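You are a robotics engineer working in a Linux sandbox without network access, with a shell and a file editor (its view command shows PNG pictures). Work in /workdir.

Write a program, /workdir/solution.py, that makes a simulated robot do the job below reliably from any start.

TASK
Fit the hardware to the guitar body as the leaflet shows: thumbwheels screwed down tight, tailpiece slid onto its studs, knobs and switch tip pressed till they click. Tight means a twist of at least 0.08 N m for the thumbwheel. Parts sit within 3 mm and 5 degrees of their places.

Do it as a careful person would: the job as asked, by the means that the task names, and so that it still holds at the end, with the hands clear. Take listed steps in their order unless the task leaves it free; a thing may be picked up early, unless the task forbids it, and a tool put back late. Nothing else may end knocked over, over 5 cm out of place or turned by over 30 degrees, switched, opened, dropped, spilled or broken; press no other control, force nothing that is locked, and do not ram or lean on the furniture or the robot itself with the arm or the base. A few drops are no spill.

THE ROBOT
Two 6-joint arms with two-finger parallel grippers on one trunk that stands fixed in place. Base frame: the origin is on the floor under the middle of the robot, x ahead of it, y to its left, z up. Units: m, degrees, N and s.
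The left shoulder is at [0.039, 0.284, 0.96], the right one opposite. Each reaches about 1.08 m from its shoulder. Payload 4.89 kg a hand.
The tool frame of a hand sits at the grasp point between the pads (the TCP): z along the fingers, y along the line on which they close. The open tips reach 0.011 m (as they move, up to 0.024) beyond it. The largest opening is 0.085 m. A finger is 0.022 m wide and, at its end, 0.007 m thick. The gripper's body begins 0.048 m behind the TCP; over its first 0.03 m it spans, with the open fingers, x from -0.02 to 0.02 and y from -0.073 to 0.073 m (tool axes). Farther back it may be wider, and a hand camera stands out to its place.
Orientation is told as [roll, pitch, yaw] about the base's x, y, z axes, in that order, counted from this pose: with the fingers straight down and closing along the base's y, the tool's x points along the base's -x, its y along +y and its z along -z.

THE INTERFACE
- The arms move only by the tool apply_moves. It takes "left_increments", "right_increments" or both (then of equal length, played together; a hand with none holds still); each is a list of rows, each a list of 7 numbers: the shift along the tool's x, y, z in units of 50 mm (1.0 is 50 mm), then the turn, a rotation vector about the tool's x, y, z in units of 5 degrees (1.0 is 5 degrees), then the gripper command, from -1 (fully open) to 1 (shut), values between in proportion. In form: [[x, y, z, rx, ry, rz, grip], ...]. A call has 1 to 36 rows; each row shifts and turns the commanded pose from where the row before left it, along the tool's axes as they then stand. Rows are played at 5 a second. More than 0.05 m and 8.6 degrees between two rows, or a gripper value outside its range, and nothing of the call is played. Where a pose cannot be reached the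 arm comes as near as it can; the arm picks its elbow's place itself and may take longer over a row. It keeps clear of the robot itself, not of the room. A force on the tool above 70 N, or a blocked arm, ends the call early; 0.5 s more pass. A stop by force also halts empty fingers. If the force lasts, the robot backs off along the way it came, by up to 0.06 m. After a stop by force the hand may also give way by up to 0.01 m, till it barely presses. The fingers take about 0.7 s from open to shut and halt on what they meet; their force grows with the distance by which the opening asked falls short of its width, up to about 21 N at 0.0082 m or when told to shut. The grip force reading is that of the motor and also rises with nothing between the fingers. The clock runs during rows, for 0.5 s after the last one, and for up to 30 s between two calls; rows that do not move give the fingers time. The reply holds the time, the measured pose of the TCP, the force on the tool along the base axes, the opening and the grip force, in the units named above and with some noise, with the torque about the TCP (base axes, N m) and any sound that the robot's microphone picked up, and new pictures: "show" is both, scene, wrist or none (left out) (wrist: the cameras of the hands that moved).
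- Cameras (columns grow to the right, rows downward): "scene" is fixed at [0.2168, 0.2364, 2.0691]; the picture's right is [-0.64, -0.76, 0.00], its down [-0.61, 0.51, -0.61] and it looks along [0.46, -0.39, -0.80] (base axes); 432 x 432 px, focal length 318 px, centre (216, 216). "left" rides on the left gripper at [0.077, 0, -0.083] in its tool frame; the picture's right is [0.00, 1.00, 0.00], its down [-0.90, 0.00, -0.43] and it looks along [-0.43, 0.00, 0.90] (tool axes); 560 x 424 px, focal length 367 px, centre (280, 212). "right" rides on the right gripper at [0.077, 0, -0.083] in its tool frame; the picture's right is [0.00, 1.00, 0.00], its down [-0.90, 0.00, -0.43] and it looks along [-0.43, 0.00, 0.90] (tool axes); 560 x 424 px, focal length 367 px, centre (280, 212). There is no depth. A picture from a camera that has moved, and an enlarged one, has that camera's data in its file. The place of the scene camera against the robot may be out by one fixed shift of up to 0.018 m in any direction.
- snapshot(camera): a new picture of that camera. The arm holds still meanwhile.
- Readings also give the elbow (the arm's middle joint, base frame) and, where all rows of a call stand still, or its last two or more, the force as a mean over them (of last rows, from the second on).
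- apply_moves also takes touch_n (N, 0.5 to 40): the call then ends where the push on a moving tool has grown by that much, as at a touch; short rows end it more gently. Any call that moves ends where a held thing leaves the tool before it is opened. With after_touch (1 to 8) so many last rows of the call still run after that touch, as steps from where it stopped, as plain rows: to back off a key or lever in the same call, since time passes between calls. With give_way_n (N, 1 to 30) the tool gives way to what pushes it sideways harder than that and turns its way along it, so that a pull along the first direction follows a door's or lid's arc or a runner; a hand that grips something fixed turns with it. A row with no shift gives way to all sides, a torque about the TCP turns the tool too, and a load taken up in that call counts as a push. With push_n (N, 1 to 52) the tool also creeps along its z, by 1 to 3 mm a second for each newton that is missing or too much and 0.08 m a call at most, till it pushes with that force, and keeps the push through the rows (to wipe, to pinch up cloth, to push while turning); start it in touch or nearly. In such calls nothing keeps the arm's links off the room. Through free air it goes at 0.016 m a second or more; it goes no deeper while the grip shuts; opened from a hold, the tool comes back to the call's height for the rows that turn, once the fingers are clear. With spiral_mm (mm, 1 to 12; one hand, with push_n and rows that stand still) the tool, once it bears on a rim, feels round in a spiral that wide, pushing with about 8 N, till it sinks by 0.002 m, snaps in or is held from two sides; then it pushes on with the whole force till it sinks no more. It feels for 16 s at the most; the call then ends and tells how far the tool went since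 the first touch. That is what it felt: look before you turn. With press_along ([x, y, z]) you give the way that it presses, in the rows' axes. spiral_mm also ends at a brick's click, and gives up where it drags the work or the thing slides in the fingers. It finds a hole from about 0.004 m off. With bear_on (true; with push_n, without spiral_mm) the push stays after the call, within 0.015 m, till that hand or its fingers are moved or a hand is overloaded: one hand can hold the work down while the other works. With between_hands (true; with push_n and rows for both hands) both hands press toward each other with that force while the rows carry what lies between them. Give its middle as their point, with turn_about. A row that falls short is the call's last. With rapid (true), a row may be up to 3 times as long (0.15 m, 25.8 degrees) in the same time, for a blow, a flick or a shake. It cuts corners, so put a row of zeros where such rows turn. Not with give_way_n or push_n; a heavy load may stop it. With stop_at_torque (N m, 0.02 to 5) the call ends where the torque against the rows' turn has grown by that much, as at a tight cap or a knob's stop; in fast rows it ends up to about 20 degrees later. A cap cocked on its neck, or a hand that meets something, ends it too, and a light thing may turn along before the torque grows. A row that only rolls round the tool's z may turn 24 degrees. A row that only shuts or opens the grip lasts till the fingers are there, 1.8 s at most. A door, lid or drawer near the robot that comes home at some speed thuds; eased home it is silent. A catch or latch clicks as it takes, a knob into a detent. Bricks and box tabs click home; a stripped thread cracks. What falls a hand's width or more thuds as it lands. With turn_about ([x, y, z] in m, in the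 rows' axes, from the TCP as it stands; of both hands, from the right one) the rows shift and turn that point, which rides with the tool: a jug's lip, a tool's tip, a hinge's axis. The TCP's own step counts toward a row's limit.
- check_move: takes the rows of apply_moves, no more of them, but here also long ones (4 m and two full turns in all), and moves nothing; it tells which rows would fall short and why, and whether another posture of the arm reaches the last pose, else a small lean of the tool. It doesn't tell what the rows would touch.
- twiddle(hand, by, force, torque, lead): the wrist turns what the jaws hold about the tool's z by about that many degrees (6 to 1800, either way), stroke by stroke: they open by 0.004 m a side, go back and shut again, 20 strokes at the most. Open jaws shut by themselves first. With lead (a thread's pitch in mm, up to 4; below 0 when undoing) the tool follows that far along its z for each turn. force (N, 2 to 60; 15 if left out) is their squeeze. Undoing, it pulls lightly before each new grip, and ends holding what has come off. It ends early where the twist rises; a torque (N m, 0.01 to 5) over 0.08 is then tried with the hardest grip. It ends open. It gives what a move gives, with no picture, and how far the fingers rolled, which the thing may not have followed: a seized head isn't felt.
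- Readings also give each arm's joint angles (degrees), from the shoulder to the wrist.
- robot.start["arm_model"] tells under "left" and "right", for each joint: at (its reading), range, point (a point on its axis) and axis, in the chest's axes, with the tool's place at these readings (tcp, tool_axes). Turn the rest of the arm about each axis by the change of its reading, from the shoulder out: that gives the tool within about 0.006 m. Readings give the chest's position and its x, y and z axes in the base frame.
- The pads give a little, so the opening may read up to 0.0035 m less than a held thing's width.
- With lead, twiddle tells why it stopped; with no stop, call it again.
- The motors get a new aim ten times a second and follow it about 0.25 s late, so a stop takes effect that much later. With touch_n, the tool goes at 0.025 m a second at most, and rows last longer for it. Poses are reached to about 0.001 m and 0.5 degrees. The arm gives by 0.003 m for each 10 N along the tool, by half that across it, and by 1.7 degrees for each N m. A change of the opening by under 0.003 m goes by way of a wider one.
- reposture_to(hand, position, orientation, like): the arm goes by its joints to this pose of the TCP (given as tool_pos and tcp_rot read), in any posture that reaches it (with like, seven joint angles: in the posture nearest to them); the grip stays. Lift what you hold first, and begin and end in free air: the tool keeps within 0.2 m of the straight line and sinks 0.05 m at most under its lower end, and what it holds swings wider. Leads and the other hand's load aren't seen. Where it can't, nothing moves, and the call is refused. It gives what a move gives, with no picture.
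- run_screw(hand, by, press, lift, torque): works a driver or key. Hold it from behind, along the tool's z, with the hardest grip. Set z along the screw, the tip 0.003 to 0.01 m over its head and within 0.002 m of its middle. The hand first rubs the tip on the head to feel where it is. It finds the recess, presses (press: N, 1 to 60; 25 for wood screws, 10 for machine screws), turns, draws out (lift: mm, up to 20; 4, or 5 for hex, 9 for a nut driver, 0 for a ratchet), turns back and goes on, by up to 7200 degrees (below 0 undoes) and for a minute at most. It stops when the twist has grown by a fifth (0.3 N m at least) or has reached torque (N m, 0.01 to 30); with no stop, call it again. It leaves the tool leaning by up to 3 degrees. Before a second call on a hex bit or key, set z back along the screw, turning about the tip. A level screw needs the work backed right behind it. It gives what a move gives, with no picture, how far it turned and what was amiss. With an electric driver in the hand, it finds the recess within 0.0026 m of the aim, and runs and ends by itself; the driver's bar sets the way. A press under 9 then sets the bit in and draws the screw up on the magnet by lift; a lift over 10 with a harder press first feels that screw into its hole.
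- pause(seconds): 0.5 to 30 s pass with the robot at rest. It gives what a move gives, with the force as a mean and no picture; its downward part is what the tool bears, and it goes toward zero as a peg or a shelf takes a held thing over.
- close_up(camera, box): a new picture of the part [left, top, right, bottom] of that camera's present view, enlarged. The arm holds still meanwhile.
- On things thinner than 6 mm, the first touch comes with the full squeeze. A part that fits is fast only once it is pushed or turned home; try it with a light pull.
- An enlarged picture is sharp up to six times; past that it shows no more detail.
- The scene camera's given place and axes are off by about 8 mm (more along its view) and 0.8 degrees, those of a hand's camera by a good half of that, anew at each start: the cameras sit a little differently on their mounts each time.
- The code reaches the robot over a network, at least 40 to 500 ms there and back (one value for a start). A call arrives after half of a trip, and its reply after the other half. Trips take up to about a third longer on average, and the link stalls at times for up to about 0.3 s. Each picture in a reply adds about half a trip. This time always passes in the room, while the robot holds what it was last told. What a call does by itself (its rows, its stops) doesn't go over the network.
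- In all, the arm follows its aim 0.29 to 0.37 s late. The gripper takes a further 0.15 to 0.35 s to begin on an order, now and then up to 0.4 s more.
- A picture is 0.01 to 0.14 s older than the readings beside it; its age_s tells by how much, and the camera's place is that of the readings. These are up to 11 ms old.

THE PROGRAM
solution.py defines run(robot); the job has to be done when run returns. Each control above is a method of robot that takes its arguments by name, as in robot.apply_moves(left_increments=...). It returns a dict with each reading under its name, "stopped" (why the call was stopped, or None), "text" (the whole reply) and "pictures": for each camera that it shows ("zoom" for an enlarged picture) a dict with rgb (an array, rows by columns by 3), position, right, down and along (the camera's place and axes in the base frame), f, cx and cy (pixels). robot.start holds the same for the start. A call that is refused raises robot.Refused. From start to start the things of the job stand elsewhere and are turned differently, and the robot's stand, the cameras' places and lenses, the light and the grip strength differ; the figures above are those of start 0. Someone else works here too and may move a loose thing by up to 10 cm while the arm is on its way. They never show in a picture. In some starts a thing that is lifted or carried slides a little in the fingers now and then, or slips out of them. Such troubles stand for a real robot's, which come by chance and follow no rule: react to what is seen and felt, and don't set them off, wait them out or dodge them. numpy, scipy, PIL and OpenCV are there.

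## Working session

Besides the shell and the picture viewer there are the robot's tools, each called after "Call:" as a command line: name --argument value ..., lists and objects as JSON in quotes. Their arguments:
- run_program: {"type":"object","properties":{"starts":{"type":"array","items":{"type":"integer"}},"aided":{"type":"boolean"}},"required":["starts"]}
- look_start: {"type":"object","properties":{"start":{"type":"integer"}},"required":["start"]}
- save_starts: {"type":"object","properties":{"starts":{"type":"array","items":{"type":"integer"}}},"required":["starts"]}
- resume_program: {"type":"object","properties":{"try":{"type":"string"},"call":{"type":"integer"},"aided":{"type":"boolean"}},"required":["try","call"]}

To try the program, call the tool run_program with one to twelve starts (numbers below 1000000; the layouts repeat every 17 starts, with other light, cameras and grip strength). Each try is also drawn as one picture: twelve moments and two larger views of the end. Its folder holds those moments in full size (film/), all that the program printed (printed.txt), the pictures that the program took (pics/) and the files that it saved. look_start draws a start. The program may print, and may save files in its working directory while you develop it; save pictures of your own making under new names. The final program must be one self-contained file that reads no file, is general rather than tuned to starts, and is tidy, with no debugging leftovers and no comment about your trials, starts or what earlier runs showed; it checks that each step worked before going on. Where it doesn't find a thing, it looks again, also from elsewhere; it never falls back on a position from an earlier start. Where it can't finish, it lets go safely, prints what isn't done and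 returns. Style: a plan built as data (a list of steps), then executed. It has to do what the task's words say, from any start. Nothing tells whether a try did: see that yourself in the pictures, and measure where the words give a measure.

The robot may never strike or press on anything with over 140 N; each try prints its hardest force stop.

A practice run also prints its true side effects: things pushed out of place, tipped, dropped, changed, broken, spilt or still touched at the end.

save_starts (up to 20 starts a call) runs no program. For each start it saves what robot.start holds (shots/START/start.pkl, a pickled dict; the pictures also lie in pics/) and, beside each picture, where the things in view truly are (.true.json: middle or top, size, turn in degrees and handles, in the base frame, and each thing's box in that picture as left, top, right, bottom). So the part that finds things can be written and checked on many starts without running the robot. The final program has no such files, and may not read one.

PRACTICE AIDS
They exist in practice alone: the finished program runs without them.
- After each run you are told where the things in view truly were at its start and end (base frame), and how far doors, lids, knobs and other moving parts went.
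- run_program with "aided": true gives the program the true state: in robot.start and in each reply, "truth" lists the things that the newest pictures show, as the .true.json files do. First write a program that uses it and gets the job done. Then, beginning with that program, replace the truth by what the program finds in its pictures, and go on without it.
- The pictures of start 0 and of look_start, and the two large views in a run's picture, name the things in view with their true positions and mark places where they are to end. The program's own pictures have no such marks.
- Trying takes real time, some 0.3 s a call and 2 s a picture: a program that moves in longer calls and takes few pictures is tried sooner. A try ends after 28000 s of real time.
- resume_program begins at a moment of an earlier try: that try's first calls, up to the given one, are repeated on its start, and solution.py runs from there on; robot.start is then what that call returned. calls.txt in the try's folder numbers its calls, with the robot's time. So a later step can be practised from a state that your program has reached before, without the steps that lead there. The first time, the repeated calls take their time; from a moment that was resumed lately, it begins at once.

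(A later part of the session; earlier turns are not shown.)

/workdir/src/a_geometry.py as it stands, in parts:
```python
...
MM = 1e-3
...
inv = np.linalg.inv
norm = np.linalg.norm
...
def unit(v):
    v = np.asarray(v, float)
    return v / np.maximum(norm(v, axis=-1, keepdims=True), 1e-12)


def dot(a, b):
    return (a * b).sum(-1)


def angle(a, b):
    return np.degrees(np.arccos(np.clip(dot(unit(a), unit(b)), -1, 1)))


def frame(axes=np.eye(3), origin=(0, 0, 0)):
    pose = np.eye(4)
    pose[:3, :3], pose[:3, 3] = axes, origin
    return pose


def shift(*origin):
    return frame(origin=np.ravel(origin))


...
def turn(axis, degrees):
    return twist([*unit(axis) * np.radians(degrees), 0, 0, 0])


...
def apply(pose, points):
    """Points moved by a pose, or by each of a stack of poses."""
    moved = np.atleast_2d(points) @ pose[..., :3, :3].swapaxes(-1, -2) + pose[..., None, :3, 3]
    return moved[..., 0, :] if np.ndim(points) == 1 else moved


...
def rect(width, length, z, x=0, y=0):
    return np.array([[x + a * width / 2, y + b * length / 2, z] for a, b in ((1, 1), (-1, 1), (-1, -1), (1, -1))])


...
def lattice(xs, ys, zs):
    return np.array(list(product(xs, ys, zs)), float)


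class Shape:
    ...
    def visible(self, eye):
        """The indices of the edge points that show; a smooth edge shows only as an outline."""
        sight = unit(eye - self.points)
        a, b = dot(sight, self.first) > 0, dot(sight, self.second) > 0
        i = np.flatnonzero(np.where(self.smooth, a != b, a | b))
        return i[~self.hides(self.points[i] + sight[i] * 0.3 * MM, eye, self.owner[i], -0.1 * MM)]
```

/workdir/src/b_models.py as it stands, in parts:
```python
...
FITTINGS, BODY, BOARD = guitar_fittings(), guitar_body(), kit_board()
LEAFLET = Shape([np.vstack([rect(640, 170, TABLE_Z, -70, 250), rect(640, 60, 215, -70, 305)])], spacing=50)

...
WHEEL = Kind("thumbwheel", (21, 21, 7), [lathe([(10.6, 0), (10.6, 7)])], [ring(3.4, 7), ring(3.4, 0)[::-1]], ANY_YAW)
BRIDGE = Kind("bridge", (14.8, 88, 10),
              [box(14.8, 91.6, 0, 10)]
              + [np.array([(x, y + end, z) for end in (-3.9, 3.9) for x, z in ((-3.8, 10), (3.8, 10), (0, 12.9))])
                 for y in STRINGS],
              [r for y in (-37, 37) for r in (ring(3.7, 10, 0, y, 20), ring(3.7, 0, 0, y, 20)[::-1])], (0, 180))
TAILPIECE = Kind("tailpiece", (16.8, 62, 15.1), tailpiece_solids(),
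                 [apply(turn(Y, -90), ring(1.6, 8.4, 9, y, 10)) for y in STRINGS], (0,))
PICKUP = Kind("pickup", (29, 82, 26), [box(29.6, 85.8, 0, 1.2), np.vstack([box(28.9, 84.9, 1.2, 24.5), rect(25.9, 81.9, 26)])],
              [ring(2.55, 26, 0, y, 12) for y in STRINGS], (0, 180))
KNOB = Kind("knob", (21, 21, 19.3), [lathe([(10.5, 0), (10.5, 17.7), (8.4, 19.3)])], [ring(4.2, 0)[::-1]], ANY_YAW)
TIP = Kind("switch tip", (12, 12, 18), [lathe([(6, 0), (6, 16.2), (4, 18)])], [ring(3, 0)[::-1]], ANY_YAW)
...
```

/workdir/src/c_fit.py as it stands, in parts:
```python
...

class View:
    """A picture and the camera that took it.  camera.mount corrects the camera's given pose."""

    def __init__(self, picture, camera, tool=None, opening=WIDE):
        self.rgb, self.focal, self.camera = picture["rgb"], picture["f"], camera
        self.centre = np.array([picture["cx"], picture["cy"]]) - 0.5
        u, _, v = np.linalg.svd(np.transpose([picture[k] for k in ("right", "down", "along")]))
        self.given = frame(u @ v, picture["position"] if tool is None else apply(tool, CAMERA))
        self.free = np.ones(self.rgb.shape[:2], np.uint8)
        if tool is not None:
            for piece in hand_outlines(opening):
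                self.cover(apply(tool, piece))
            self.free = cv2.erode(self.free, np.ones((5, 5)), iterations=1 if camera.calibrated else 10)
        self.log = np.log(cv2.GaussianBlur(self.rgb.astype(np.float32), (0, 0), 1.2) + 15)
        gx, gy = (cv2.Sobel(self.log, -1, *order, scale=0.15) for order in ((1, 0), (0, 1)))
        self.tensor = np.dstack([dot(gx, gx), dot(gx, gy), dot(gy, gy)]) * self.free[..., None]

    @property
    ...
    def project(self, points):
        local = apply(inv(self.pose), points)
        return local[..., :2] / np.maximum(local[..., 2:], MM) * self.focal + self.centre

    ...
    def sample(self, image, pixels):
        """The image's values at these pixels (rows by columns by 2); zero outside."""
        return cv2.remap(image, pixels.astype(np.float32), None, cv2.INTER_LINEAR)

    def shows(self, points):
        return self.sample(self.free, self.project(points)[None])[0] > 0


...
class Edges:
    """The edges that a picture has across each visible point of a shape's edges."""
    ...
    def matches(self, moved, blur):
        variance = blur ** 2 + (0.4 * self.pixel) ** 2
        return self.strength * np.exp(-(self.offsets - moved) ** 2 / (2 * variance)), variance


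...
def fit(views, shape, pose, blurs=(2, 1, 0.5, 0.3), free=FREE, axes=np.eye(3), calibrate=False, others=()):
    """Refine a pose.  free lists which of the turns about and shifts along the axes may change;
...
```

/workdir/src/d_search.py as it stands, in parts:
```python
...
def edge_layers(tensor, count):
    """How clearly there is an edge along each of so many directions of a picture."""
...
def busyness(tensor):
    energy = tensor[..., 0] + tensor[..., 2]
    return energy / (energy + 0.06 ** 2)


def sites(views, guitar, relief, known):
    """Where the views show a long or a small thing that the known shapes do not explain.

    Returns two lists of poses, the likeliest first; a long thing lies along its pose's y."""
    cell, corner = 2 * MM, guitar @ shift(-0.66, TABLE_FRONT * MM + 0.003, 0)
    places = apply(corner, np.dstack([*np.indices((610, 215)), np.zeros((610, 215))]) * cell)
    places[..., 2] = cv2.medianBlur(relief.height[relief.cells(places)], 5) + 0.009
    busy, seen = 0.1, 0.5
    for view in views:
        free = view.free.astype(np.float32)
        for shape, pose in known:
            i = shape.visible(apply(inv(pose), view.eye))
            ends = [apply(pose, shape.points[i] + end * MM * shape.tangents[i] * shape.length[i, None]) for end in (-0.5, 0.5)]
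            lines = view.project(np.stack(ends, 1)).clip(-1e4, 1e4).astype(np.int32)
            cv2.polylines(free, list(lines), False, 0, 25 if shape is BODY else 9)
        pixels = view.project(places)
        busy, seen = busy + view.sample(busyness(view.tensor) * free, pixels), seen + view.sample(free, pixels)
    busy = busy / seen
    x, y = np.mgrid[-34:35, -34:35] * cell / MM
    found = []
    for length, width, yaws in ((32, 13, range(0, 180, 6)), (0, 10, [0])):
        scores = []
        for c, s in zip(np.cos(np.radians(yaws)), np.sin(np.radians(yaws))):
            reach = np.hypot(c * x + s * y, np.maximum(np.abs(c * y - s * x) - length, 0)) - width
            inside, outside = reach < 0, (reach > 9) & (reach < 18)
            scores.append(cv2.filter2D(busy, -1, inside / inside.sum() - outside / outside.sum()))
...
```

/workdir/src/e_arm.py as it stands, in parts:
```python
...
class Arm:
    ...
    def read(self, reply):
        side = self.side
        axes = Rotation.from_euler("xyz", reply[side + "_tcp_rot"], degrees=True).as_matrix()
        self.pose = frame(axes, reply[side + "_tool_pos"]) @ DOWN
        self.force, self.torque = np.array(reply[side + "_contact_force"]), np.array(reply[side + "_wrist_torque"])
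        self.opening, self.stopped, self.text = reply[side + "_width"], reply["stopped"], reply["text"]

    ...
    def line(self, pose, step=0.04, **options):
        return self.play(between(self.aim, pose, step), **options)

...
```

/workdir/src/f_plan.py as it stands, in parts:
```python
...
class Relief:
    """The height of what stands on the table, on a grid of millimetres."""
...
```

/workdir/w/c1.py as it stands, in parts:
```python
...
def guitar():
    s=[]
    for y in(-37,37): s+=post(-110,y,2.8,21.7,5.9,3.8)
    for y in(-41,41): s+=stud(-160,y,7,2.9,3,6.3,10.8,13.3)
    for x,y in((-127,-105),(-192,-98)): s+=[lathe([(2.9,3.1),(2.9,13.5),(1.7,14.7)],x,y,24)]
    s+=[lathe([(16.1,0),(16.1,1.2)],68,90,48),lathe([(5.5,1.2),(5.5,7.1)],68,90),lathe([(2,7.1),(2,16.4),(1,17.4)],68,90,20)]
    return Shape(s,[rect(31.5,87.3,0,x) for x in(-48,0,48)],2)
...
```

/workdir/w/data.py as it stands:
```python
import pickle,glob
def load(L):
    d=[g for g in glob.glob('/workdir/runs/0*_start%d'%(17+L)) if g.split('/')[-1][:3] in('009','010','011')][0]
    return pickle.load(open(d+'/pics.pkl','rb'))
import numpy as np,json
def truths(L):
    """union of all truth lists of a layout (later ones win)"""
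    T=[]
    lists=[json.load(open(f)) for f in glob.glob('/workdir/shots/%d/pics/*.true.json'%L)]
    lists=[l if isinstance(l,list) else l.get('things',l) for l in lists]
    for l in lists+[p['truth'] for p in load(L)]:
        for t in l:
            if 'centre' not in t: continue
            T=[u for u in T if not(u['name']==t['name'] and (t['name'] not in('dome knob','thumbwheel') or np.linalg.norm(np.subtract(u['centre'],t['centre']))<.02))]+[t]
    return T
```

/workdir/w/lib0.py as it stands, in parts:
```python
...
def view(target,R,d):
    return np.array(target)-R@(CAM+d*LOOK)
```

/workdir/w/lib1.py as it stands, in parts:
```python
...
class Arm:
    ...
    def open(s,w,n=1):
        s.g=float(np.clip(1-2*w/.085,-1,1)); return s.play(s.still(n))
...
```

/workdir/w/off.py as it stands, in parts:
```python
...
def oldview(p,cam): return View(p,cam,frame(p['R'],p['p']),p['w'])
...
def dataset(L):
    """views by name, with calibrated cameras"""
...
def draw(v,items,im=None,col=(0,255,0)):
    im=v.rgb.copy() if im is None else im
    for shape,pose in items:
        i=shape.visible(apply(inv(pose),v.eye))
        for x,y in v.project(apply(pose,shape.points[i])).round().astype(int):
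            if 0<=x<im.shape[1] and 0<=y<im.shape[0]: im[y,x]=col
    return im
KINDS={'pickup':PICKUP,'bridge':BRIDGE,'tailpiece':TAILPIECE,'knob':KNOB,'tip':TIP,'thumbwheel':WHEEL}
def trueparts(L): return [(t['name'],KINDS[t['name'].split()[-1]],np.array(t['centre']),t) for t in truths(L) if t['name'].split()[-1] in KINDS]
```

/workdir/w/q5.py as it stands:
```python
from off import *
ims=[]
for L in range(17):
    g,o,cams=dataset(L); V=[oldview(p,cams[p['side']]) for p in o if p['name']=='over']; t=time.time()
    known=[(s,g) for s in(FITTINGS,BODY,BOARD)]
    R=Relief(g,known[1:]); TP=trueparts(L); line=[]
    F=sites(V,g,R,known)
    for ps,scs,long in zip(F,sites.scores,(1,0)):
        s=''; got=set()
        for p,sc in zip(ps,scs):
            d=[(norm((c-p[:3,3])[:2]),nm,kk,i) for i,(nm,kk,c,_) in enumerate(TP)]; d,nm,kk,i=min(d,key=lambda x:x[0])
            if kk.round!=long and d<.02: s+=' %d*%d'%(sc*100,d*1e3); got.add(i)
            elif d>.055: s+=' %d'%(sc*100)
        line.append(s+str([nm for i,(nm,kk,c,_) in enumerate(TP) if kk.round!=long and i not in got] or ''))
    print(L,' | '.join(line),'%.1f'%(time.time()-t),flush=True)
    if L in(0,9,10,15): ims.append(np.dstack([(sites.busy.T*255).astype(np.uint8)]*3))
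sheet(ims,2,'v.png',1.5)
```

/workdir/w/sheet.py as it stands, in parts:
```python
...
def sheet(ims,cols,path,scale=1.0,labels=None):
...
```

View /workdir/w/v.png

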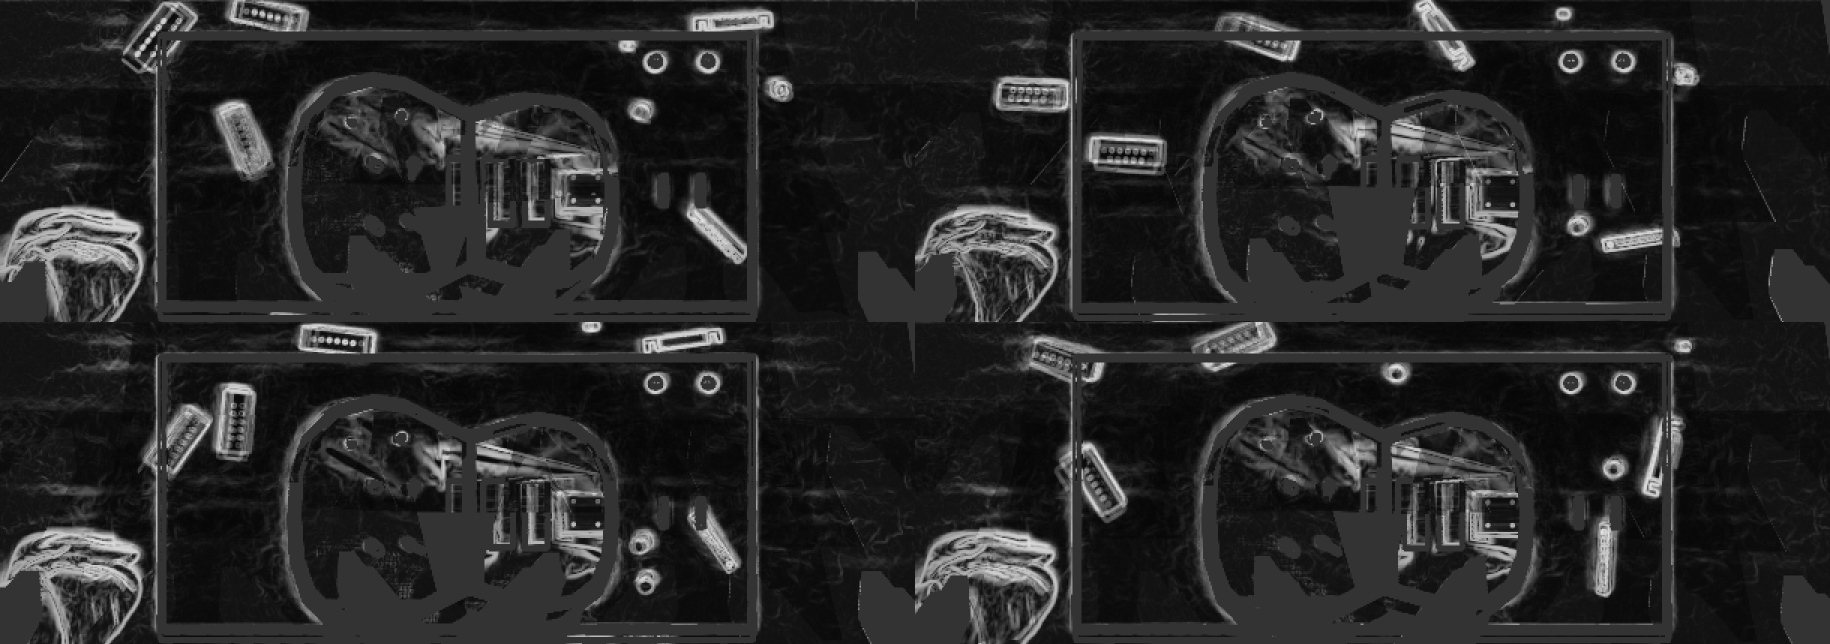

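```bash
cd /workdir/w; python3 - <<'E'
s=open('/workdir/src/d_search.py').read()
a=s.index("    busy = busy / seen"); 
s=s[:a]+'''    busy = cv2.morphologyEx(busy / seen, cv2.MORPH_CLOSE, cv2.getStructuringElement(cv2.MORPH_ELLIPSE, (11, 11)))
    x, y = np.mgrid[-34:35, -34:35] * cell / MM
    found = []
    for outlines in (list(product([(30, 17), (38, 10)], range(0, 180, 6))), [((0, 12), 0), ((0, 8), 0)]):
        scores = []
        for (length, width), yaw in outlines:
            c, s = np.cos(np.radians(yaw)), np.sin(np.radians(yaw))
            reach = np.hypot(c * x + s * y, np.maximum(np.abs(c * y - s * x) - length, 0)) - width
            inside, outside = reach < 0, (reach > 4) & (reach < 13)
            scores.append(cv2.filter2D(busy, -1, inside / inside.sum() - outside / outside.sum(), borderType=cv2.BORDER_CONSTANT))
        best, which = np.max(scores, 0), np.argmax(scores, 0)
        peaks = np.argwhere((best == cv2.dilate(best, np.ones((13, 13)))) & (best > 0.2))
        found.append([shift(places[peak]) @ frame(guitar[:3, :3]) @ turn(Z, outlines[which[peak]][1])
                      for peak in sorted(map(tuple, peaks), key=lambda peak: -best[peak])])
        sites.scores=getattr(sites,'scores',[])[-1:]+[sorted([best[tuple(p)] for p in peaks])[::-1]]; sites.busy=busy
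    return found
'''
s=s.replace("""        pixels = view.project(places)
""","""        cv2.fillPoly(free, [view.project(apply(guitar, HOLLOWS)).clip(-1e4, 1e4).astype(np.int32)], 0)
        pixels = view.project(places)
""")
open('/workdir/src/d_search.py','w').write(s)
s=open('/workdir/src/b_models.py').read()
s=s.replace("LEAFLET = ","HOLLOWS = rect(220, 90, 0, 45) * MM\nLEAFLET = ")
open('/workdir/src/b_models.py','w').write(s)
E
python3 q5.py
```

```text
0  55*1 52*4 52*2 36 35 32 31*5 30*19 28 28 25 23 21 21 20 20 20 |  58*1 57*1 55*1 54*3 53*3 45 41 39 32 32 31 31 29 28 25 24 24 24 23 22 22 22 22 21 21 21 21 20 0.6
1  57*1 51*2 48*8 48*10 40*14 35 33 31 27 27 26*7 26*14 24 23 22 20 |  68*1 56*1 54*1 52*1 51*0 43 41 34 34 32 31 31 30 29 28 24 23 23 22 22 22 22 21 0.5
2  70*0 54*10 40*14 38*2 35 35*16 33 30 26 23 23 22 21 20 20 |  60*1 54*1 53*1 46*0 44 42*0 40 35 33 32 31 31 30 30 27 27 23 22 22 21 21 21 20 20 0.5
3  64*8 64*8 56*1 34 33*10 31 31*12 30 25 22 21 21['cream pickup'] |  61*2 56*1 54*1 49*3 45*4 37 35 33 32 28 28 27 27 27 27 25 25 22 22 21 21 21 21 20 0.6
4  67*1 57*6 37*7 36 32*2 32 32*16 31 27 26 24 24 23 20 |  57*2 56*1 54*1 51*3 45*0 42 39 38 33 32 32 32 31 30 30 30 28 27 25 22 22 21 21 21 20 20 20 0.5
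5  50*2 46*1 39*8 37*5 34 33 32 28 26 25*16 24 23 23 22 21 21 |  72*2 54*1 49*1 48 46*2 46 46 43 37*1 33 33 32 30 29 28 28 28 27 25 24 23 23 23 23 21 21 20 20 0.7
6  58*2 47*10 45*12 37*1 35*1 31 30*7 30 29*15 28 26 25 23 23 22 22 |  63*1 53*1 53*1 52*1 49*1 46 42 37 37 32 29 28 28 28 27 25 23 23 22 22 21 21 20 0.6
7  57*4 50*7 48*13 43*4 40*3 34*1 32 31 29 26 26 24 24 23 22 21 20 |  57*3 55*1 55*1 54*0 46*3 46 40 36 35 34 31 29 29 27 27 27 27 26 24 22 20 20 20 20 0.6
8  57*1 44*2 42*6 36*4 32 32*16 30 30 26 25 24 22 22 21 21 21 20 |  56*1 52*1 52*1 49*3 44*1 39 38 36 35 34 29 28 28 26 25 25 24 24 24 23 23 23 23 22 22 22 21 0.5
9  54*4 49*3 39*6 37*3 34*5 29 29 29 28 26 26 26 25 23 20 |  58*0 57*1 55*1 54*0 50*1 49 41 37 35 33 28 28 28 27 27 27 25 24 23 22 22 22 20 0.5
10  58*5 56*8 47*2 33 31 31 31*7 30 30 28 27*17 27 24 23 23 20 |  73*1 57*1 54*1 46*2 46 45 45 44*5 42 41 34 32 31 30 30 29 29 26 26 25 24 23 23 23 23 23 21 21 0.5
11  61*4 53*7 46*1 41*4 40*4 33 32 30 27 27 24 24 23 23 21 20 |  57*0 56*1 53*1 47*1 47*1 47 46 35 34 32 32 31 30 29 27 26 24 23 23 22 22 22 21 20 20 0.7
12  63*2 50*8 47*14 45*5 34*4 32 30*16 29 27 26 26 26 25 22 21 21 21 21 |  62*2 55*1 55*1 50*2 47 45*2 41 38 35 34 33 33 32 29 27 27 26 23 23 22 21 21 20 20 20 0.6
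13  53*1 51*8 40*7 33*1 31 31 30 26 26 23 22 21 20 20 20['cream pickup'] |  58*1 58*2 56*1 53*1 39*0 38 34 34 34 33 28 28 28 27 25 25 24 23 23 22 22 22 21 21 20 20 0.6
14  55*3 48*8 38*2 33 33*10 33 31*10 30 29 26 23 23 21 21 21 |  62*1 56*1 55*0 55*1 53*1 41 40 36 32 31 30 30 30 27 27 26 26 24 24 23 23 22 21 20 20 0.6
15  51*1 43*9 40*11 34 33 30*1 28*11 27 27 26*18 25 24 23 23 23 |  60*1 58*2 57*0 56*1 56*1 46 41 34 33 32 30 30 29 28 26 24 23 20 20 0.6
16  54*3 51*6 44*7 39*15 33 33 31*10 30 29 27 27 25 24 23 23 21 21 |  59*0 58*0 57*2 54*1 52*1 45 39 38 35 32 32 32 31 26 26 25 23 23 22 21 21 0.6
```

```bash
cd /workdir/w; cat > q6.py <<'E'
from off import *
ims=[]
for L in map(int,sys.argv[1:]):
    g,o,cams=dataset(L); V=[oldview(p,cams[p['side']]) for p in o if p['name']=='over']; t=time.time()
    known=[(s,g) for s in(FITTINGS,BODY,BOARD)]
    R=Relief(g,known[1:]); F=sites(V,g,R,known)
    im=cv2.resize(np.dstack([(sites.busy.T*255).astype(np.uint8)]*3),None,fx=2,fy=2)
    for i,p in enumerate(F[0][:10]):
        q=(apply(inv(g)@p,np.array([[0,-.04,0],[0,.04,0]]))[:,:2]/MM+[660,261]).astype(int)
        cv2.line(im,tuple(q[0]),tuple(q[1]),(255,0,0),1); cv2.putText(im,str(i),tuple(q[1]),0,.5,(0,255,0))
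    ims.append(im[:,:1120])
sheet(ims,2,'v.png',.8)
E
python3 q6.py 3 13 10 16
```

```text
(no output)
```

View /workdir/w/v.png

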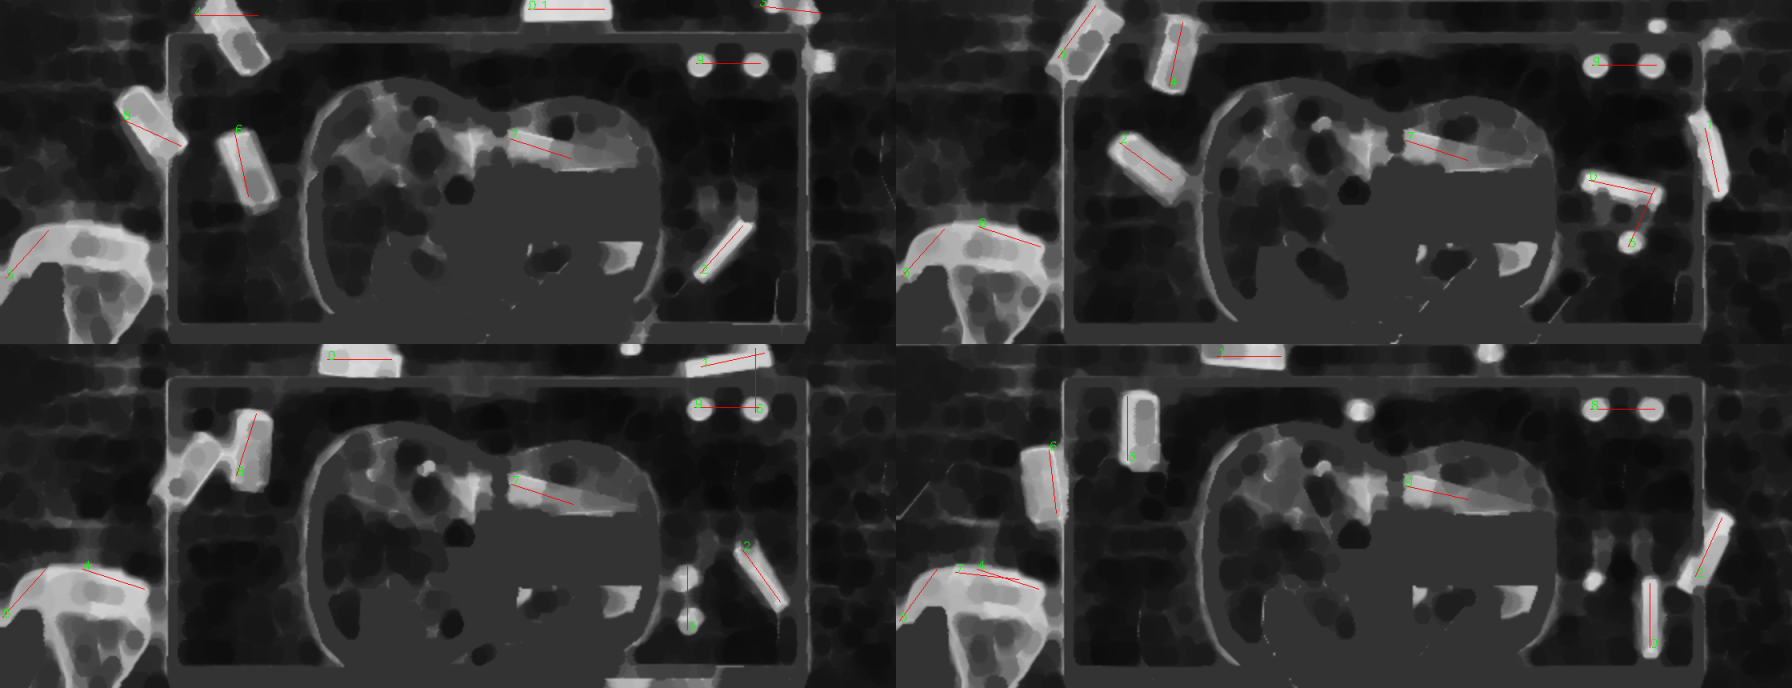

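```bash
cd /workdir/w; python3 - <<'E'
s=open('/workdir/src/d_search.py').read()
s=s.replace("TABLE_FRONT * MM + 0.003, 0)","TABLE_FRONT * MM - 0.036, 0)").replace("(610, 215)","(610, 235)").replace("5) + 0.009","5) + 0.011")
s=s.replace("""    busy = cv2.morphologyEx(busy / seen,""","""    busy = np.minimum(busy / seen / 0.6, 1)
    busy[:, :19] = 0.1
    busy = cv2.morphologyEx(busy,""")
s=s.replace("[(30, 17), (38, 10)]","[(42, 15, 6), (44, 5, 5)]").replace("[((0, 12), 0), ((0, 8), 0)]","[((0, 0, 12), 0), ((0, 0, 8), 0)]")
s=s.replace("for (length, width), yaw","for (length, width, radius), yaw").replace("np.hypot(c * x + s * y, np.maximum(np.abs(c * y - s * x) - length, 0)) - width","np.hypot(np.maximum(np.abs(c * x + s * y) - width, 0), np.maximum(np.abs(c * y - s * x) - length, 0)) - radius")
s=s.replace("best > 0.2)","best > 0.36)")
open('/workdir/src/d_search.py','w').write(s)
E
python3 q5.py
```

```text
0  68*4 66*9 66*2 65*2 48 43*6 38 38 37 37 36 |  73*0 69*1 68*2 67 67*1 62 60 59*2 55 48 43 42 41 39 38 38 37 36 0.7
1  69*2 67*2 65*4 56*13 53*2 53*11 49 41 37 |  75*2 70*0 69*1 68*2 63 62*4 55 54 52 46 45 45 38 38 37 36 0.6
2  74*2 62*4 60*4 59*2 59*8 48 42 40 36 |  69*0 68*1 67 62 60*2 57*2 56 55*0 51 51 49 46 44 38 37 0.7
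3  68*3 66*4 60*6 56*4 49*2 48 39 |  72*0 70*1 68*1 65 58 57*3 56 51*3 46 46*15 42 41 38 0.6
4  71*4 66*2 61*2 58*1 53*7 47 43 37 36 |  72*0 70 68*1 67*2 59*5 58*2 56 52 50 47 46 44 43 42 39 38 37 36 36 0.6
5  66*5 59*6 58*3 53*3 51 49*1 48 39 |  72*1 69*0 68 65 63*1 63 61*2 61 53 48 48*3 46 45 40 40 38 36 0.6
6  65*4 64*4 57*2 55*12 54*6 53*1 47 39 37 |  71*2 69*1 68*0 65 60*1 59 57 56 53*2 45 43 39 38 38 36 36 0.6
7  74*3 69*5 65*2 58*1 58*10 56*5 49 40 37 36 |  70*0 69*1 65 60*4 60 57*5 55 54 53*2 50 46 43 38 0.6
8  70*2 66*4 60*2 58*6 52*3 48 40 36 |  72*1 66*1 60 57*3 57 57 51*2 51 49*16 46 45 45 40 39 39 37 37 0.8
9  70*4 66*3 61*1 57*2 56*4 53 45 39 36 |  72*0 70*1 66 66*1 61 59*5 59 56*4 55 54 47 43 42 41 39 0.7
10  69*6 62*3 58*5 57*2 52 48 48*5 47 45 42 |  74*1 72*0 69*1 66 66*2 65 65 58 55 54*5 52 52 48 47 46 42 38 37 36 0.6
11  75*2 67*5 65*1 61*2 61*2 49 40 37 37 |  72*0 68*1 67 66 66 62*1 54 52*1 50 48 48 47 46*18 39 39 38 38 37 36 0.6
12  68*1 64*4 58*7 56*2 48 44*7 40 37 |  70*0 69*1 67 66 66*2 65 56 56 52 49*2 47 44 41*15 40 39 38 38 38 0.6
13  66*4 64*2 59*2 56*1 47 44*7 43 37 |  73*1 69*1 69*2 66*1 59 53 52 51*1 51 46 44 44 41 39 39 38 37 36 36 0.6
14  67*3 66*3 60*6 58*6 56*1 50 39 37 |  72*1 70*1 69*2 59 58*2 56 50*1 49*15 49 48 48 44 39 39 37 36 0.6
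15  65*3 60*2 59*2 57*1 53*1 48 37 37 37 36 |  72*1 71*0 70*1 65 64*1 60*2 54 53 49 46 43 42 39 38 37 0.7
16  68*3 61*5 60*1 59*6 58*0 49 42 40 38 |  70*3 69*0 69*1 65*1 63 60*1 55 52 52 49 46 39 37 36 0.7
```

```bash
cd /workdir/w; cat >> ../src/d_search.py <<'E'


class Patch:
    """The edges by direction, and the plain places, in the part of a view round a point; a cell is 1 mm there."""

    DIRECTIONS, REACH, HALF = 12, 16, 88

    def __init__(self, view, centre):
        self.view, self.middle = view, view.project(centre)
        self.scale = MM * view.focal / apply(inv(view.pose), centre)[2]
        pixels = np.dstack(np.mgrid[-self.HALF:self.HALF + 1, -self.HALF:self.HALF + 1][::-1]) * self.scale + self.middle
        log = view.sample(cv2.GaussianBlur(view.log, (0, 0), 0.5 * self.scale), pixels)
        tensor = structure(log)
        layers = np.array([*edge_layers(tensor, self.DIRECTIONS), 1 - busyness(tensor)])
        hidden = cv2.erode(view.sample(view.free, pixels), np.ones((3, 3))) == 0
        layers[:-1, hidden], layers[-1, hidden] = 0.3, 0.7
        self.windows = np.lib.stride_tricks.sliding_window_view((layers * 255).astype(np.uint8), (2 * self.REACH + 1,) * 2, (1, 2))

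    def cells(self, points):
        return (self.view.project(points) - self.middle) / self.scale

    def total(self, layers, cells):
        """The mean of the layers at these cells, for every shift of them all."""
        x, y = np.moveaxis(np.rint(cells).astype(int).clip(self.REACH - self.HALF, self.HALF - self.REACH), -1, 0)
        middle = self.HALF - self.REACH
        return self.windows[layers, y + middle, x + middle].sum(1, np.uint16) / np.float32(255 * x.shape[1])

    def scores(self, shape, poses, shifts):
        """How well a shape matches at each of some similar poses, shifted by each of the shifts."""
        i = shape.visible(apply(inv(poses[0]), self.view.eye))
        i = i[np.linspace(0, len(i) - 1, 60).astype(int)]
        cells = self.cells(apply(poses, shape.points[i]))
        x, y = (self.cells(apply(poses[0], shape.points[i] + MM * shape.tangents[i])) - cells[0]).T
        score = self.total(np.rint(np.arctan2(y, x) / np.pi * self.DIRECTIONS).astype(int) % self.DIRECTIONS, cells)
        corners = self.cells(apply(poses, shape.corners))
        hull = corners[:, cv2.convexHull(np.float32(corners[0]), returnPoints=False)[:, 0]]
        sides = np.roll(hull, -1, 1) - hull
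        lengths = np.r_[0, np.cumsum(norm(sides[0], axis=1))]
        side, share = np.divmod(np.interp(np.arange(24) / 24 * lengths[-1], lengths, np.arange(len(lengths))), 1)
        side = side.astype(int)
        outside = hull[:, side] + share[:, None] * sides[:, side] + 4 * unit(sides[:, side, ::-1] * [1, -1])
        score += 0.7 * self.total(-1, outside)
        x, y = np.rint(self.cells(poses[0, :3, 3] + shifts) - self.cells(poses[0, :3, 3])).astype(int).clip(-self.REACH, self.REACH).T
        return score[:, y + self.REACH, x + self.REACH]


def postures(kind, site):
    """Groups of similar poses in which a part may lie at a site."""
    if kind.round:
        lying = [turn(Z, yaw) @ turn(Y, 90) for yaw in range(0, 360, 20)]
        return [np.array([site @ posture]) for posture in (frame(), turn(Y, 180), *lying)]
    leans = [turn(Z, yaw) @ turn(X, pitch) for yaw in (0, -3.5, 3.5, -7, 7) for pitch in (0, -7, 7, -14, 14)]
    return [site @ np.array(leans) @ turn(Z, end) @ turn(Y, roll)
            for end in (0, 180)[:3 - len(kind.yaws)] for roll in range(0, 360, 15)]


def recognise(views, kind, site, others=(), keep=4):
    """The best poses for a part within 1 cm of a site."""
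    patches = [Patch(view, site[:3, 3]) for view in views]
    shifts = lattice(*[np.arange(-9, 10, 1.5)] * 2, np.arange(-12, 13, 3)) * MM
    found = []
    for poses in postures(kind, site):
        score = sum(patch.scores(kind.shape, poses, shifts) for patch in patches) / len(patches)
        i, j = np.unravel_index(score.argmax(), score.shape)
        found.append((score[i, j], shift(shifts[j]) @ poses[i]))
    found.sort(key=lambda candidate: -candidate[0])
    return [(s,fit(views, kind.shape, pose, (1.5, 1, 0.6, 0.4), others=others)) for s, pose in found[:keep]]
E
python3 - <<'E'
s=open('/workdir/src/c_fit.py').read()
s=s.replace("""        gx, gy = (cv2.Sobel(self.log, -1, *order, scale=0.15) for order in ((1, 0), (0, 1)))
        self.tensor = np.dstack([dot(gx, gx), dot(gx, gy), dot(gy, gy)]) * self.free[..., None]
""","""        self.tensor = structure(self.log) * self.free[..., None]
""")
s=s.replace("class View:",'''def structure(image):
    """The products of an image's slopes, summed over its colours."""
    gx, gy = (cv2.Sobel(image, -1, *order, scale=0.15) for order in ((1, 0), (0, 1)))
    return np.dstack([dot(gx, gx), dot(gx, gy), dot(gy, gy)])


class View:''')
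open('/workdir/src/c_fit.py','w').write(s)
E
cat >> off.py <<'E'
def evid(views,shape,pose,blur=.4,others=()):
    met=total=0
    for view in views:
        e=Edges(view,shape,pose,3*blur*MM,others)
        if e.found: met+=e.matches(0,blur*MM)[0].max(1)@e.weight; total+=e.weight.sum()
    return met/max(total,1e-9),(met-.3*total)/len(views)
def zooms(o,cams,name,c):
    V=[oldview(p,cams[p['side']]) for p in o if p['name']==name]
    return [v for v in V if norm(v.project(c)-[280,212])<90]
def rp(p): return 'r%4.0f p%3.0f'%(np.degrees(np.arctan2(-p[2,0],p[2,2])),np.degrees(np.arcsin(p[2,1])))
E
cat > q7.py <<'E'
from off import *
for L in map(int,sys.argv[1:]):
    g,o,cams=dataset(L); V=[oldview(p,cams[p['side']]) for p in o if p['name']=='over']
    known=[(s,g) for s in(FITTINGS,BODY,BOARD)]
    R=Relief(g,known[1:]); TP=trueparts(L); F=sites(V,g,R,known)
    for p in F[0][:6]:
        t=time.time()
        d,nm,kk,c,tt=min([(norm((c-p[:3,3])[:2]),nm,kk,c,tt) for nm,kk,c,tt in TP],key=lambda x:x[0])
        W=sorted([v for v in V if v.shows(p[None,:3,3])[0]],key=lambda v:norm(v.project(p[:3,3])-v.centre))[:4]
        s='%2d %-8s t%3d n%d'%(L,nm[:8] if d<.02 else '-',tt['tilt'],len(W))
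        for k in(PICKUP,BRIDGE,TAILPIECE):
            r=[(evid(W,k.shape,q),sc,q) for sc,q in recognise(W,k,p)]
            (a,e),sc,q=max(r,key=lambda x:x[0][1])
            s+=' |%s %.2f %.2f %3.0f'%('*' if k is kk and d<.02 else ' ',sc,a,e)+(' %s d%.0f'%(rp(q),norm(q[:3,3]-c)*1e3) if k is kk and d<.02 else '')
        print(s,'%.1f'%(time.time()-t),flush=True)
E
(python3 q7.py 0 3 5 8 > a.txt &  python3 q7.py 10 12 13 15 > b.txt; wait); cat a.txt b.txt
```

```text
 0 saddle b t 31 n2 |  1.01 0.30   1 |* 0.98 0.40  34 r  79 p -0 d1 |  0.92 0.28  -9 0.8
 0 tailpiec t  0 n2 |  0.96 0.30  -2 |  0.85 0.16 -54 |* 0.87 0.16 -108 r 160 p  5 d7 0.8
 0 silver p t  0 n4 |* 1.01 0.40  45 r 167 p  1 d4 |  0.80 0.29  -4 |  0.83 0.14 -110 1.3
 0 black pi t  0 n3 |* 0.87 0.35  19 r-175 p 15 d7 |  0.76 0.31   2 |  0.80 0.22 -46 1.1
 0 -        t  0 n1 |  0.80 0.16 -62 |  0.76 0.12 -58 |  0.79 0.11 -121 0.3
 0 switch t t  0 n2 |  0.74 0.06 -133 |  0.66 0.04 -162 |  0.68 0.04 -168 0.6
 3 silver p t  0 n4 |* 1.01 0.38  48 r -83 p  0 d1 |  0.86 0.27  -8 |  0.86 0.14 -97 1.5
 3 saddle b t  0 n2 |  1.00 0.31   3 |* 1.10 0.60 106 r 176 p  0 d3 |  1.01 0.34  27 0.7
 3 tailpiec t180 n3 |  1.21 0.42  78 |  0.95 0.41  46 |* 1.06 0.47 116 r  -6 p  0 d5 1.1
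 3 black pi t 15 n4 |* 0.93 0.38  65 r   7 p -9 d1 |  0.88 0.38  28 |  0.85 0.22 -52 1.8
 3 cream pi t  0 n2 |* 1.04 0.71 199 r 180 p  0 d1 |  0.91 0.37  28 |  0.85 0.17 -86 0.8
 3 -        t 15 n1 |  0.84 0.13 -111 |  0.79 0.16 -60 |  0.85 0.16 -70 0.3
 5 saddle b t  0 n4 |  0.94 0.21 -31 |* 0.97 0.55  74 r 178 p -0 d3 |  0.89 0.27 -16 1.2
 5 black pi t  0 n4 |* 0.98 0.37  26 r 174 p  1 d2 |  0.78 0.27 -11 |  0.80 0.17 -80 1.3
 5 silver p t  0 n4 |* 1.04 0.36  27 r-177 p  3 d3 |  0.88 0.23 -22 |  0.86 0.16 -92 1.3
 5 cream pi t 13 n2 |* 1.07 0.56  85 r 175 p-10 d1 |  0.85 0.33  11 |  0.84 0.23 -45 0.9
 5 -        t  0 n1 |  1.08 0.40  58 |  1.07 0.60 149 |  1.03 0.35  37 0.4
 5 -        t  0 n2 |  0.81 0.06 -143 |  0.67 0.07 -86 |  0.72 0.07 -152 0.8
 8 saddle b t  0 n2 |  1.03 0.43  57 |* 1.17 0.68 121 r 179 p -2 d2 |  1.10 0.34  25 0.6
 8 silver p t  0 n3 |* 1.05 0.45  88 r  12 p -0 d9 |  0.92 0.34  13 |  0.87 0.25 -16 0.9
 8 tailpiec t 12 n4 |  0.97 0.25 -22 |  0.86 0.29  -2 |* 0.97 0.32  14 r  -3 p-12 d2 1.3
 8 black pi t  0 n4 |* 0.95 0.40  38 r-176 p -2 d2 |  0.79 0.29  -3 |  0.83 0.22 -55 1.4
 8 cream pi t  0 n4 |* 1.06 0.67 120 r-179 p -1 d1 |  0.91 0.28  -6 |  0.86 0.20 -59 1.2
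 8 -        t  0 n2 |  0.81 0.06 -157 |  0.67 0.03 -137 |  0.72 0.04 -175 0.6
10 black pi t  0 n4 |* 0.94 0.41  90 r  11 p  1 d2 |  0.86 0.26 -14 |  0.83 0.18 -72 1.6
10 saddle b t  6 n2 |  0.98 0.35  23 |* 0.97 0.44  49 r 179 p  8 d3 |  0.94 0.28 -14 0.8
10 tailpiec t  0 n2 |  1.00 0.31   7 |  0.86 0.36  19 |* 1.01 0.36  43 r   1 p -0 d1 0.8
10 cream pi t  0 n4 |* 1.05 0.58 102 r-180 p -0 d1 |  0.86 0.24 -19 |  0.88 0.14 -82 1.2
10 -        t  0 n1 |  1.06 0.63 137 |  1.13 0.55 122 |  1.06 0.35  29 0.3
10 -        t  0 n1 |  1.14 0.54  98 |  1.14 0.43  52 |  1.09 0.33  20 0.3
12 saddle b t  0 n3 |  1.00 0.30   1 |* 1.07 0.60 107 r-170 p  1 d1 |  1.05 0.32  15 1.1
12 black pi t 19 n4 |* 0.89 0.45  58 r-178 p-19 d4 |  0.82 0.23 -18 |  0.82 0.12 -80 1.4
12 tailpiec t  0 n4 |  0.93 0.22 -36 |  0.86 0.34  14 |* 0.93 0.38  50 r  -1 p -0 d3 1.3
12 cream pi t  0 n4 |* 1.23 0.62 138 r-179 p  0 d1 |  0.89 0.26 -15 |  0.88 0.14 -108 1.3
12 -        t 19 n1 |  0.84 0.15 -86 |  0.81 0.11 -58 |  0.82 0.12 -105 0.3
12 silver p t 90 n2 |* 1.14 0.52  84 r-176 p  5 d6 |  1.06 0.37  19 |  1.02 0.24 -42 0.7
13 black pi t  0 n4 |* 1.03 0.37  50 r  -6 p  2 d3 |  0.86 0.27 -11 |  0.87 0.19 -73 1.3
13 saddle b t 23 n4 |  0.97 0.31   3 |* 0.99 0.39  30 r 146 p -5 d4 |  0.94 0.26 -28 1.4
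13 tailpiec t 38 n4 |  0.94 0.25 -30 |  0.82 0.28  -9 |* 0.85 0.19 -73 r 164 p -8 d11 1.2
13 silver p t  0 n2 |* 1.11 0.58 120 r 158 p  1 d7 |  0.94 0.39  34 |  0.89 0.18 -85 0.6
13 -        t  0 n1 |  0.82 0.15 -68 |  0.82 0.18 -41 |  0.80 0.10 -121 0.3
13 -        t  0 n2 |  0.89 0.46  66 |  0.79 0.31   2 |  0.79 0.13 -125 0.6
15 saddle b t 28 n2 |  0.99 0.22 -33 |* 0.93 0.32   6 r-106 p -1 d4 |  0.94 0.25 -30 0.6
15 tailpiec t  0 n3 |  0.95 0.28  -9 |  0.83 0.44  52 |* 0.91 0.35  34 r   4 p  1 d2 0.9
15 silver p t 20 n4 |* 0.92 0.44  61 r 159 p  7 d2 |  0.80 0.26 -14 |  0.78 0.16 -94 1.3
15 black pi t 16 n2 |* 1.04 0.47  71 r 179 p-13 d5 |  0.85 0.34  12 |  0.91 0.20 -60 0.7
15 cream pi t  0 n3 |* 1.06 0.65 163 r-178 p -0 d1 |  0.90 0.29  -4 |  0.89 0.18 -83 1.4
15 -        t  0 n1 |  0.79 0.16 -67 |  0.75 0.13 -54 |  0.77 0.07 -147 0.5
```

```bash
cd /workdir/w; cat > q8.py <<'E'
from off import *
def variants(k,q): return [q@turn(Z,e)@turn(Y,r) for e in (0,180)[:3-len(k.yaws)] for r in(0,90,180,270)] if not k.round else [q,q@turn(Y,180)]
for L in map(int,sys.argv[1:]):
    g,o,cams=dataset(L); V=[oldview(p,cams[p['side']]) for p in o if p['name']=='over']
    known=[(s,g) for s in(FITTINGS,BODY,BOARD)]
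    R=Relief(g,known[1:]); TP=trueparts(L); F=sites(V,g,R,known); out=[]
    for nm,kk,c,tt in TP:
        p=min(F[kk.round],key=lambda p:norm(p[:3,3]-c)); W=zooms(o,cams,nm,c)
        if len(W)<2: continue
        C={}
        for k in ((KNOB,TIP,WHEEL) if kk.round else (PICKUP,BRIDGE,TAILPIECE)):
            r=[q for sc,q in recognise(W,k,p,known[1:],6)]
            q=max(r,key=lambda q:evid(W,k.shape,q,others=known[1:])[1])
            r+=[fit(W,k.shape,u,(1.5,1,.6,.4),others=known[1:]) for u in variants(k,q)]
            C[k.name]=r
        out.append((nm,c,tt,p,C))
    pickle.dump(out,open('cand%d.pkl'%L,'wb'))
E
time (python3 q8.py 0 1 2 3 4 5 6 7 8 &  python3 q8.py 9 10 11 12 13 14 15 16; wait)
cat > q9.py <<'E'
from off import *
name=sys.argv[1]; ims=[]; lab=[]
for L in range(17):
    g,o,cams=dataset(L); oth=[(s,g) for s in(BODY,BOARD)]
    for nm,c,tt,p,C in pickle.load(open('cand%d.pkl'%L,'rb')):
        if name not in nm: continue
        W=zooms(o,cams,nm,c); k=KINDS[nm.split()[-1]]
        r=sorted([(evid(W,k.shape,q,others=oth),q) for q in C[k.name]],key=lambda x:-x[0][1]); (a,e),q=r[0]
        e2=max([x[0][1] for x in r if angle(x[1][:3,2],q[:3,2])>40 or (k is TAILPIECE and angle(x[1][:3,0],q[:3,0])>40)]+[-99])
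        eo=max(evid(W,kk.shape,u,others=oth)[1] for kk in KINDS.values() if kk.name in C and kk is not k for u in C[kk.name])
        s='%d t%d/%d a%.2f e%.0f %.0f %.0f'%(L,tt['tilt'],angle(q[:3,2],Z),a,e,e2,eo); print(s,'d%.1f'%(norm(q[:3,3]-c)*1e3),end=' | ')
        ims.append(draw(W[0],[(k.shape,q)])); lab.append(s)
sheet(ims,6,'v.png',.56,lab)
E
python3 q9.py tailpiece
```

```text
0 t0/0 a0.57 e188 122 107 d1.3 | 1 t90/91 a0.52 e133 55 64 d0.3 | 2 t0/2 a0.52 e154 94 87 d0.8 | 3 t180/178 a0.60 e207 147 111 d0.6 | 4 t90/114 a0.43 e69 64 113 d21.4 | 6 t0/1 a0.53 e153 104 76 d0.9 | 7 t0/5 a0.48 e126 106 58 d2.0 | 8 t12/12 a0.61 e201 129 86 d0.6 | 9 t19/19 a0.51 e141 88 50 d0.9 | 10 t0/1 a0.57 e191 115 150 d0.5 | 11 t18/18 a0.66 e206 177 59 d1.3 | 12 t0/1 a0.59 e200 140 81 d0.8 | 13 t38/37 a0.59 e183 114 29 d0.6 | 14 t90/90 a0.44 e92 66 76 d0.4 | 15 t0/2 a0.60 e201 119 50 d0.3 | 16 t22/23 a0.59 e188 131 68 d0.7 | 
real	1m22.381s
user	2m38.984s
sys	0m1.432s
```

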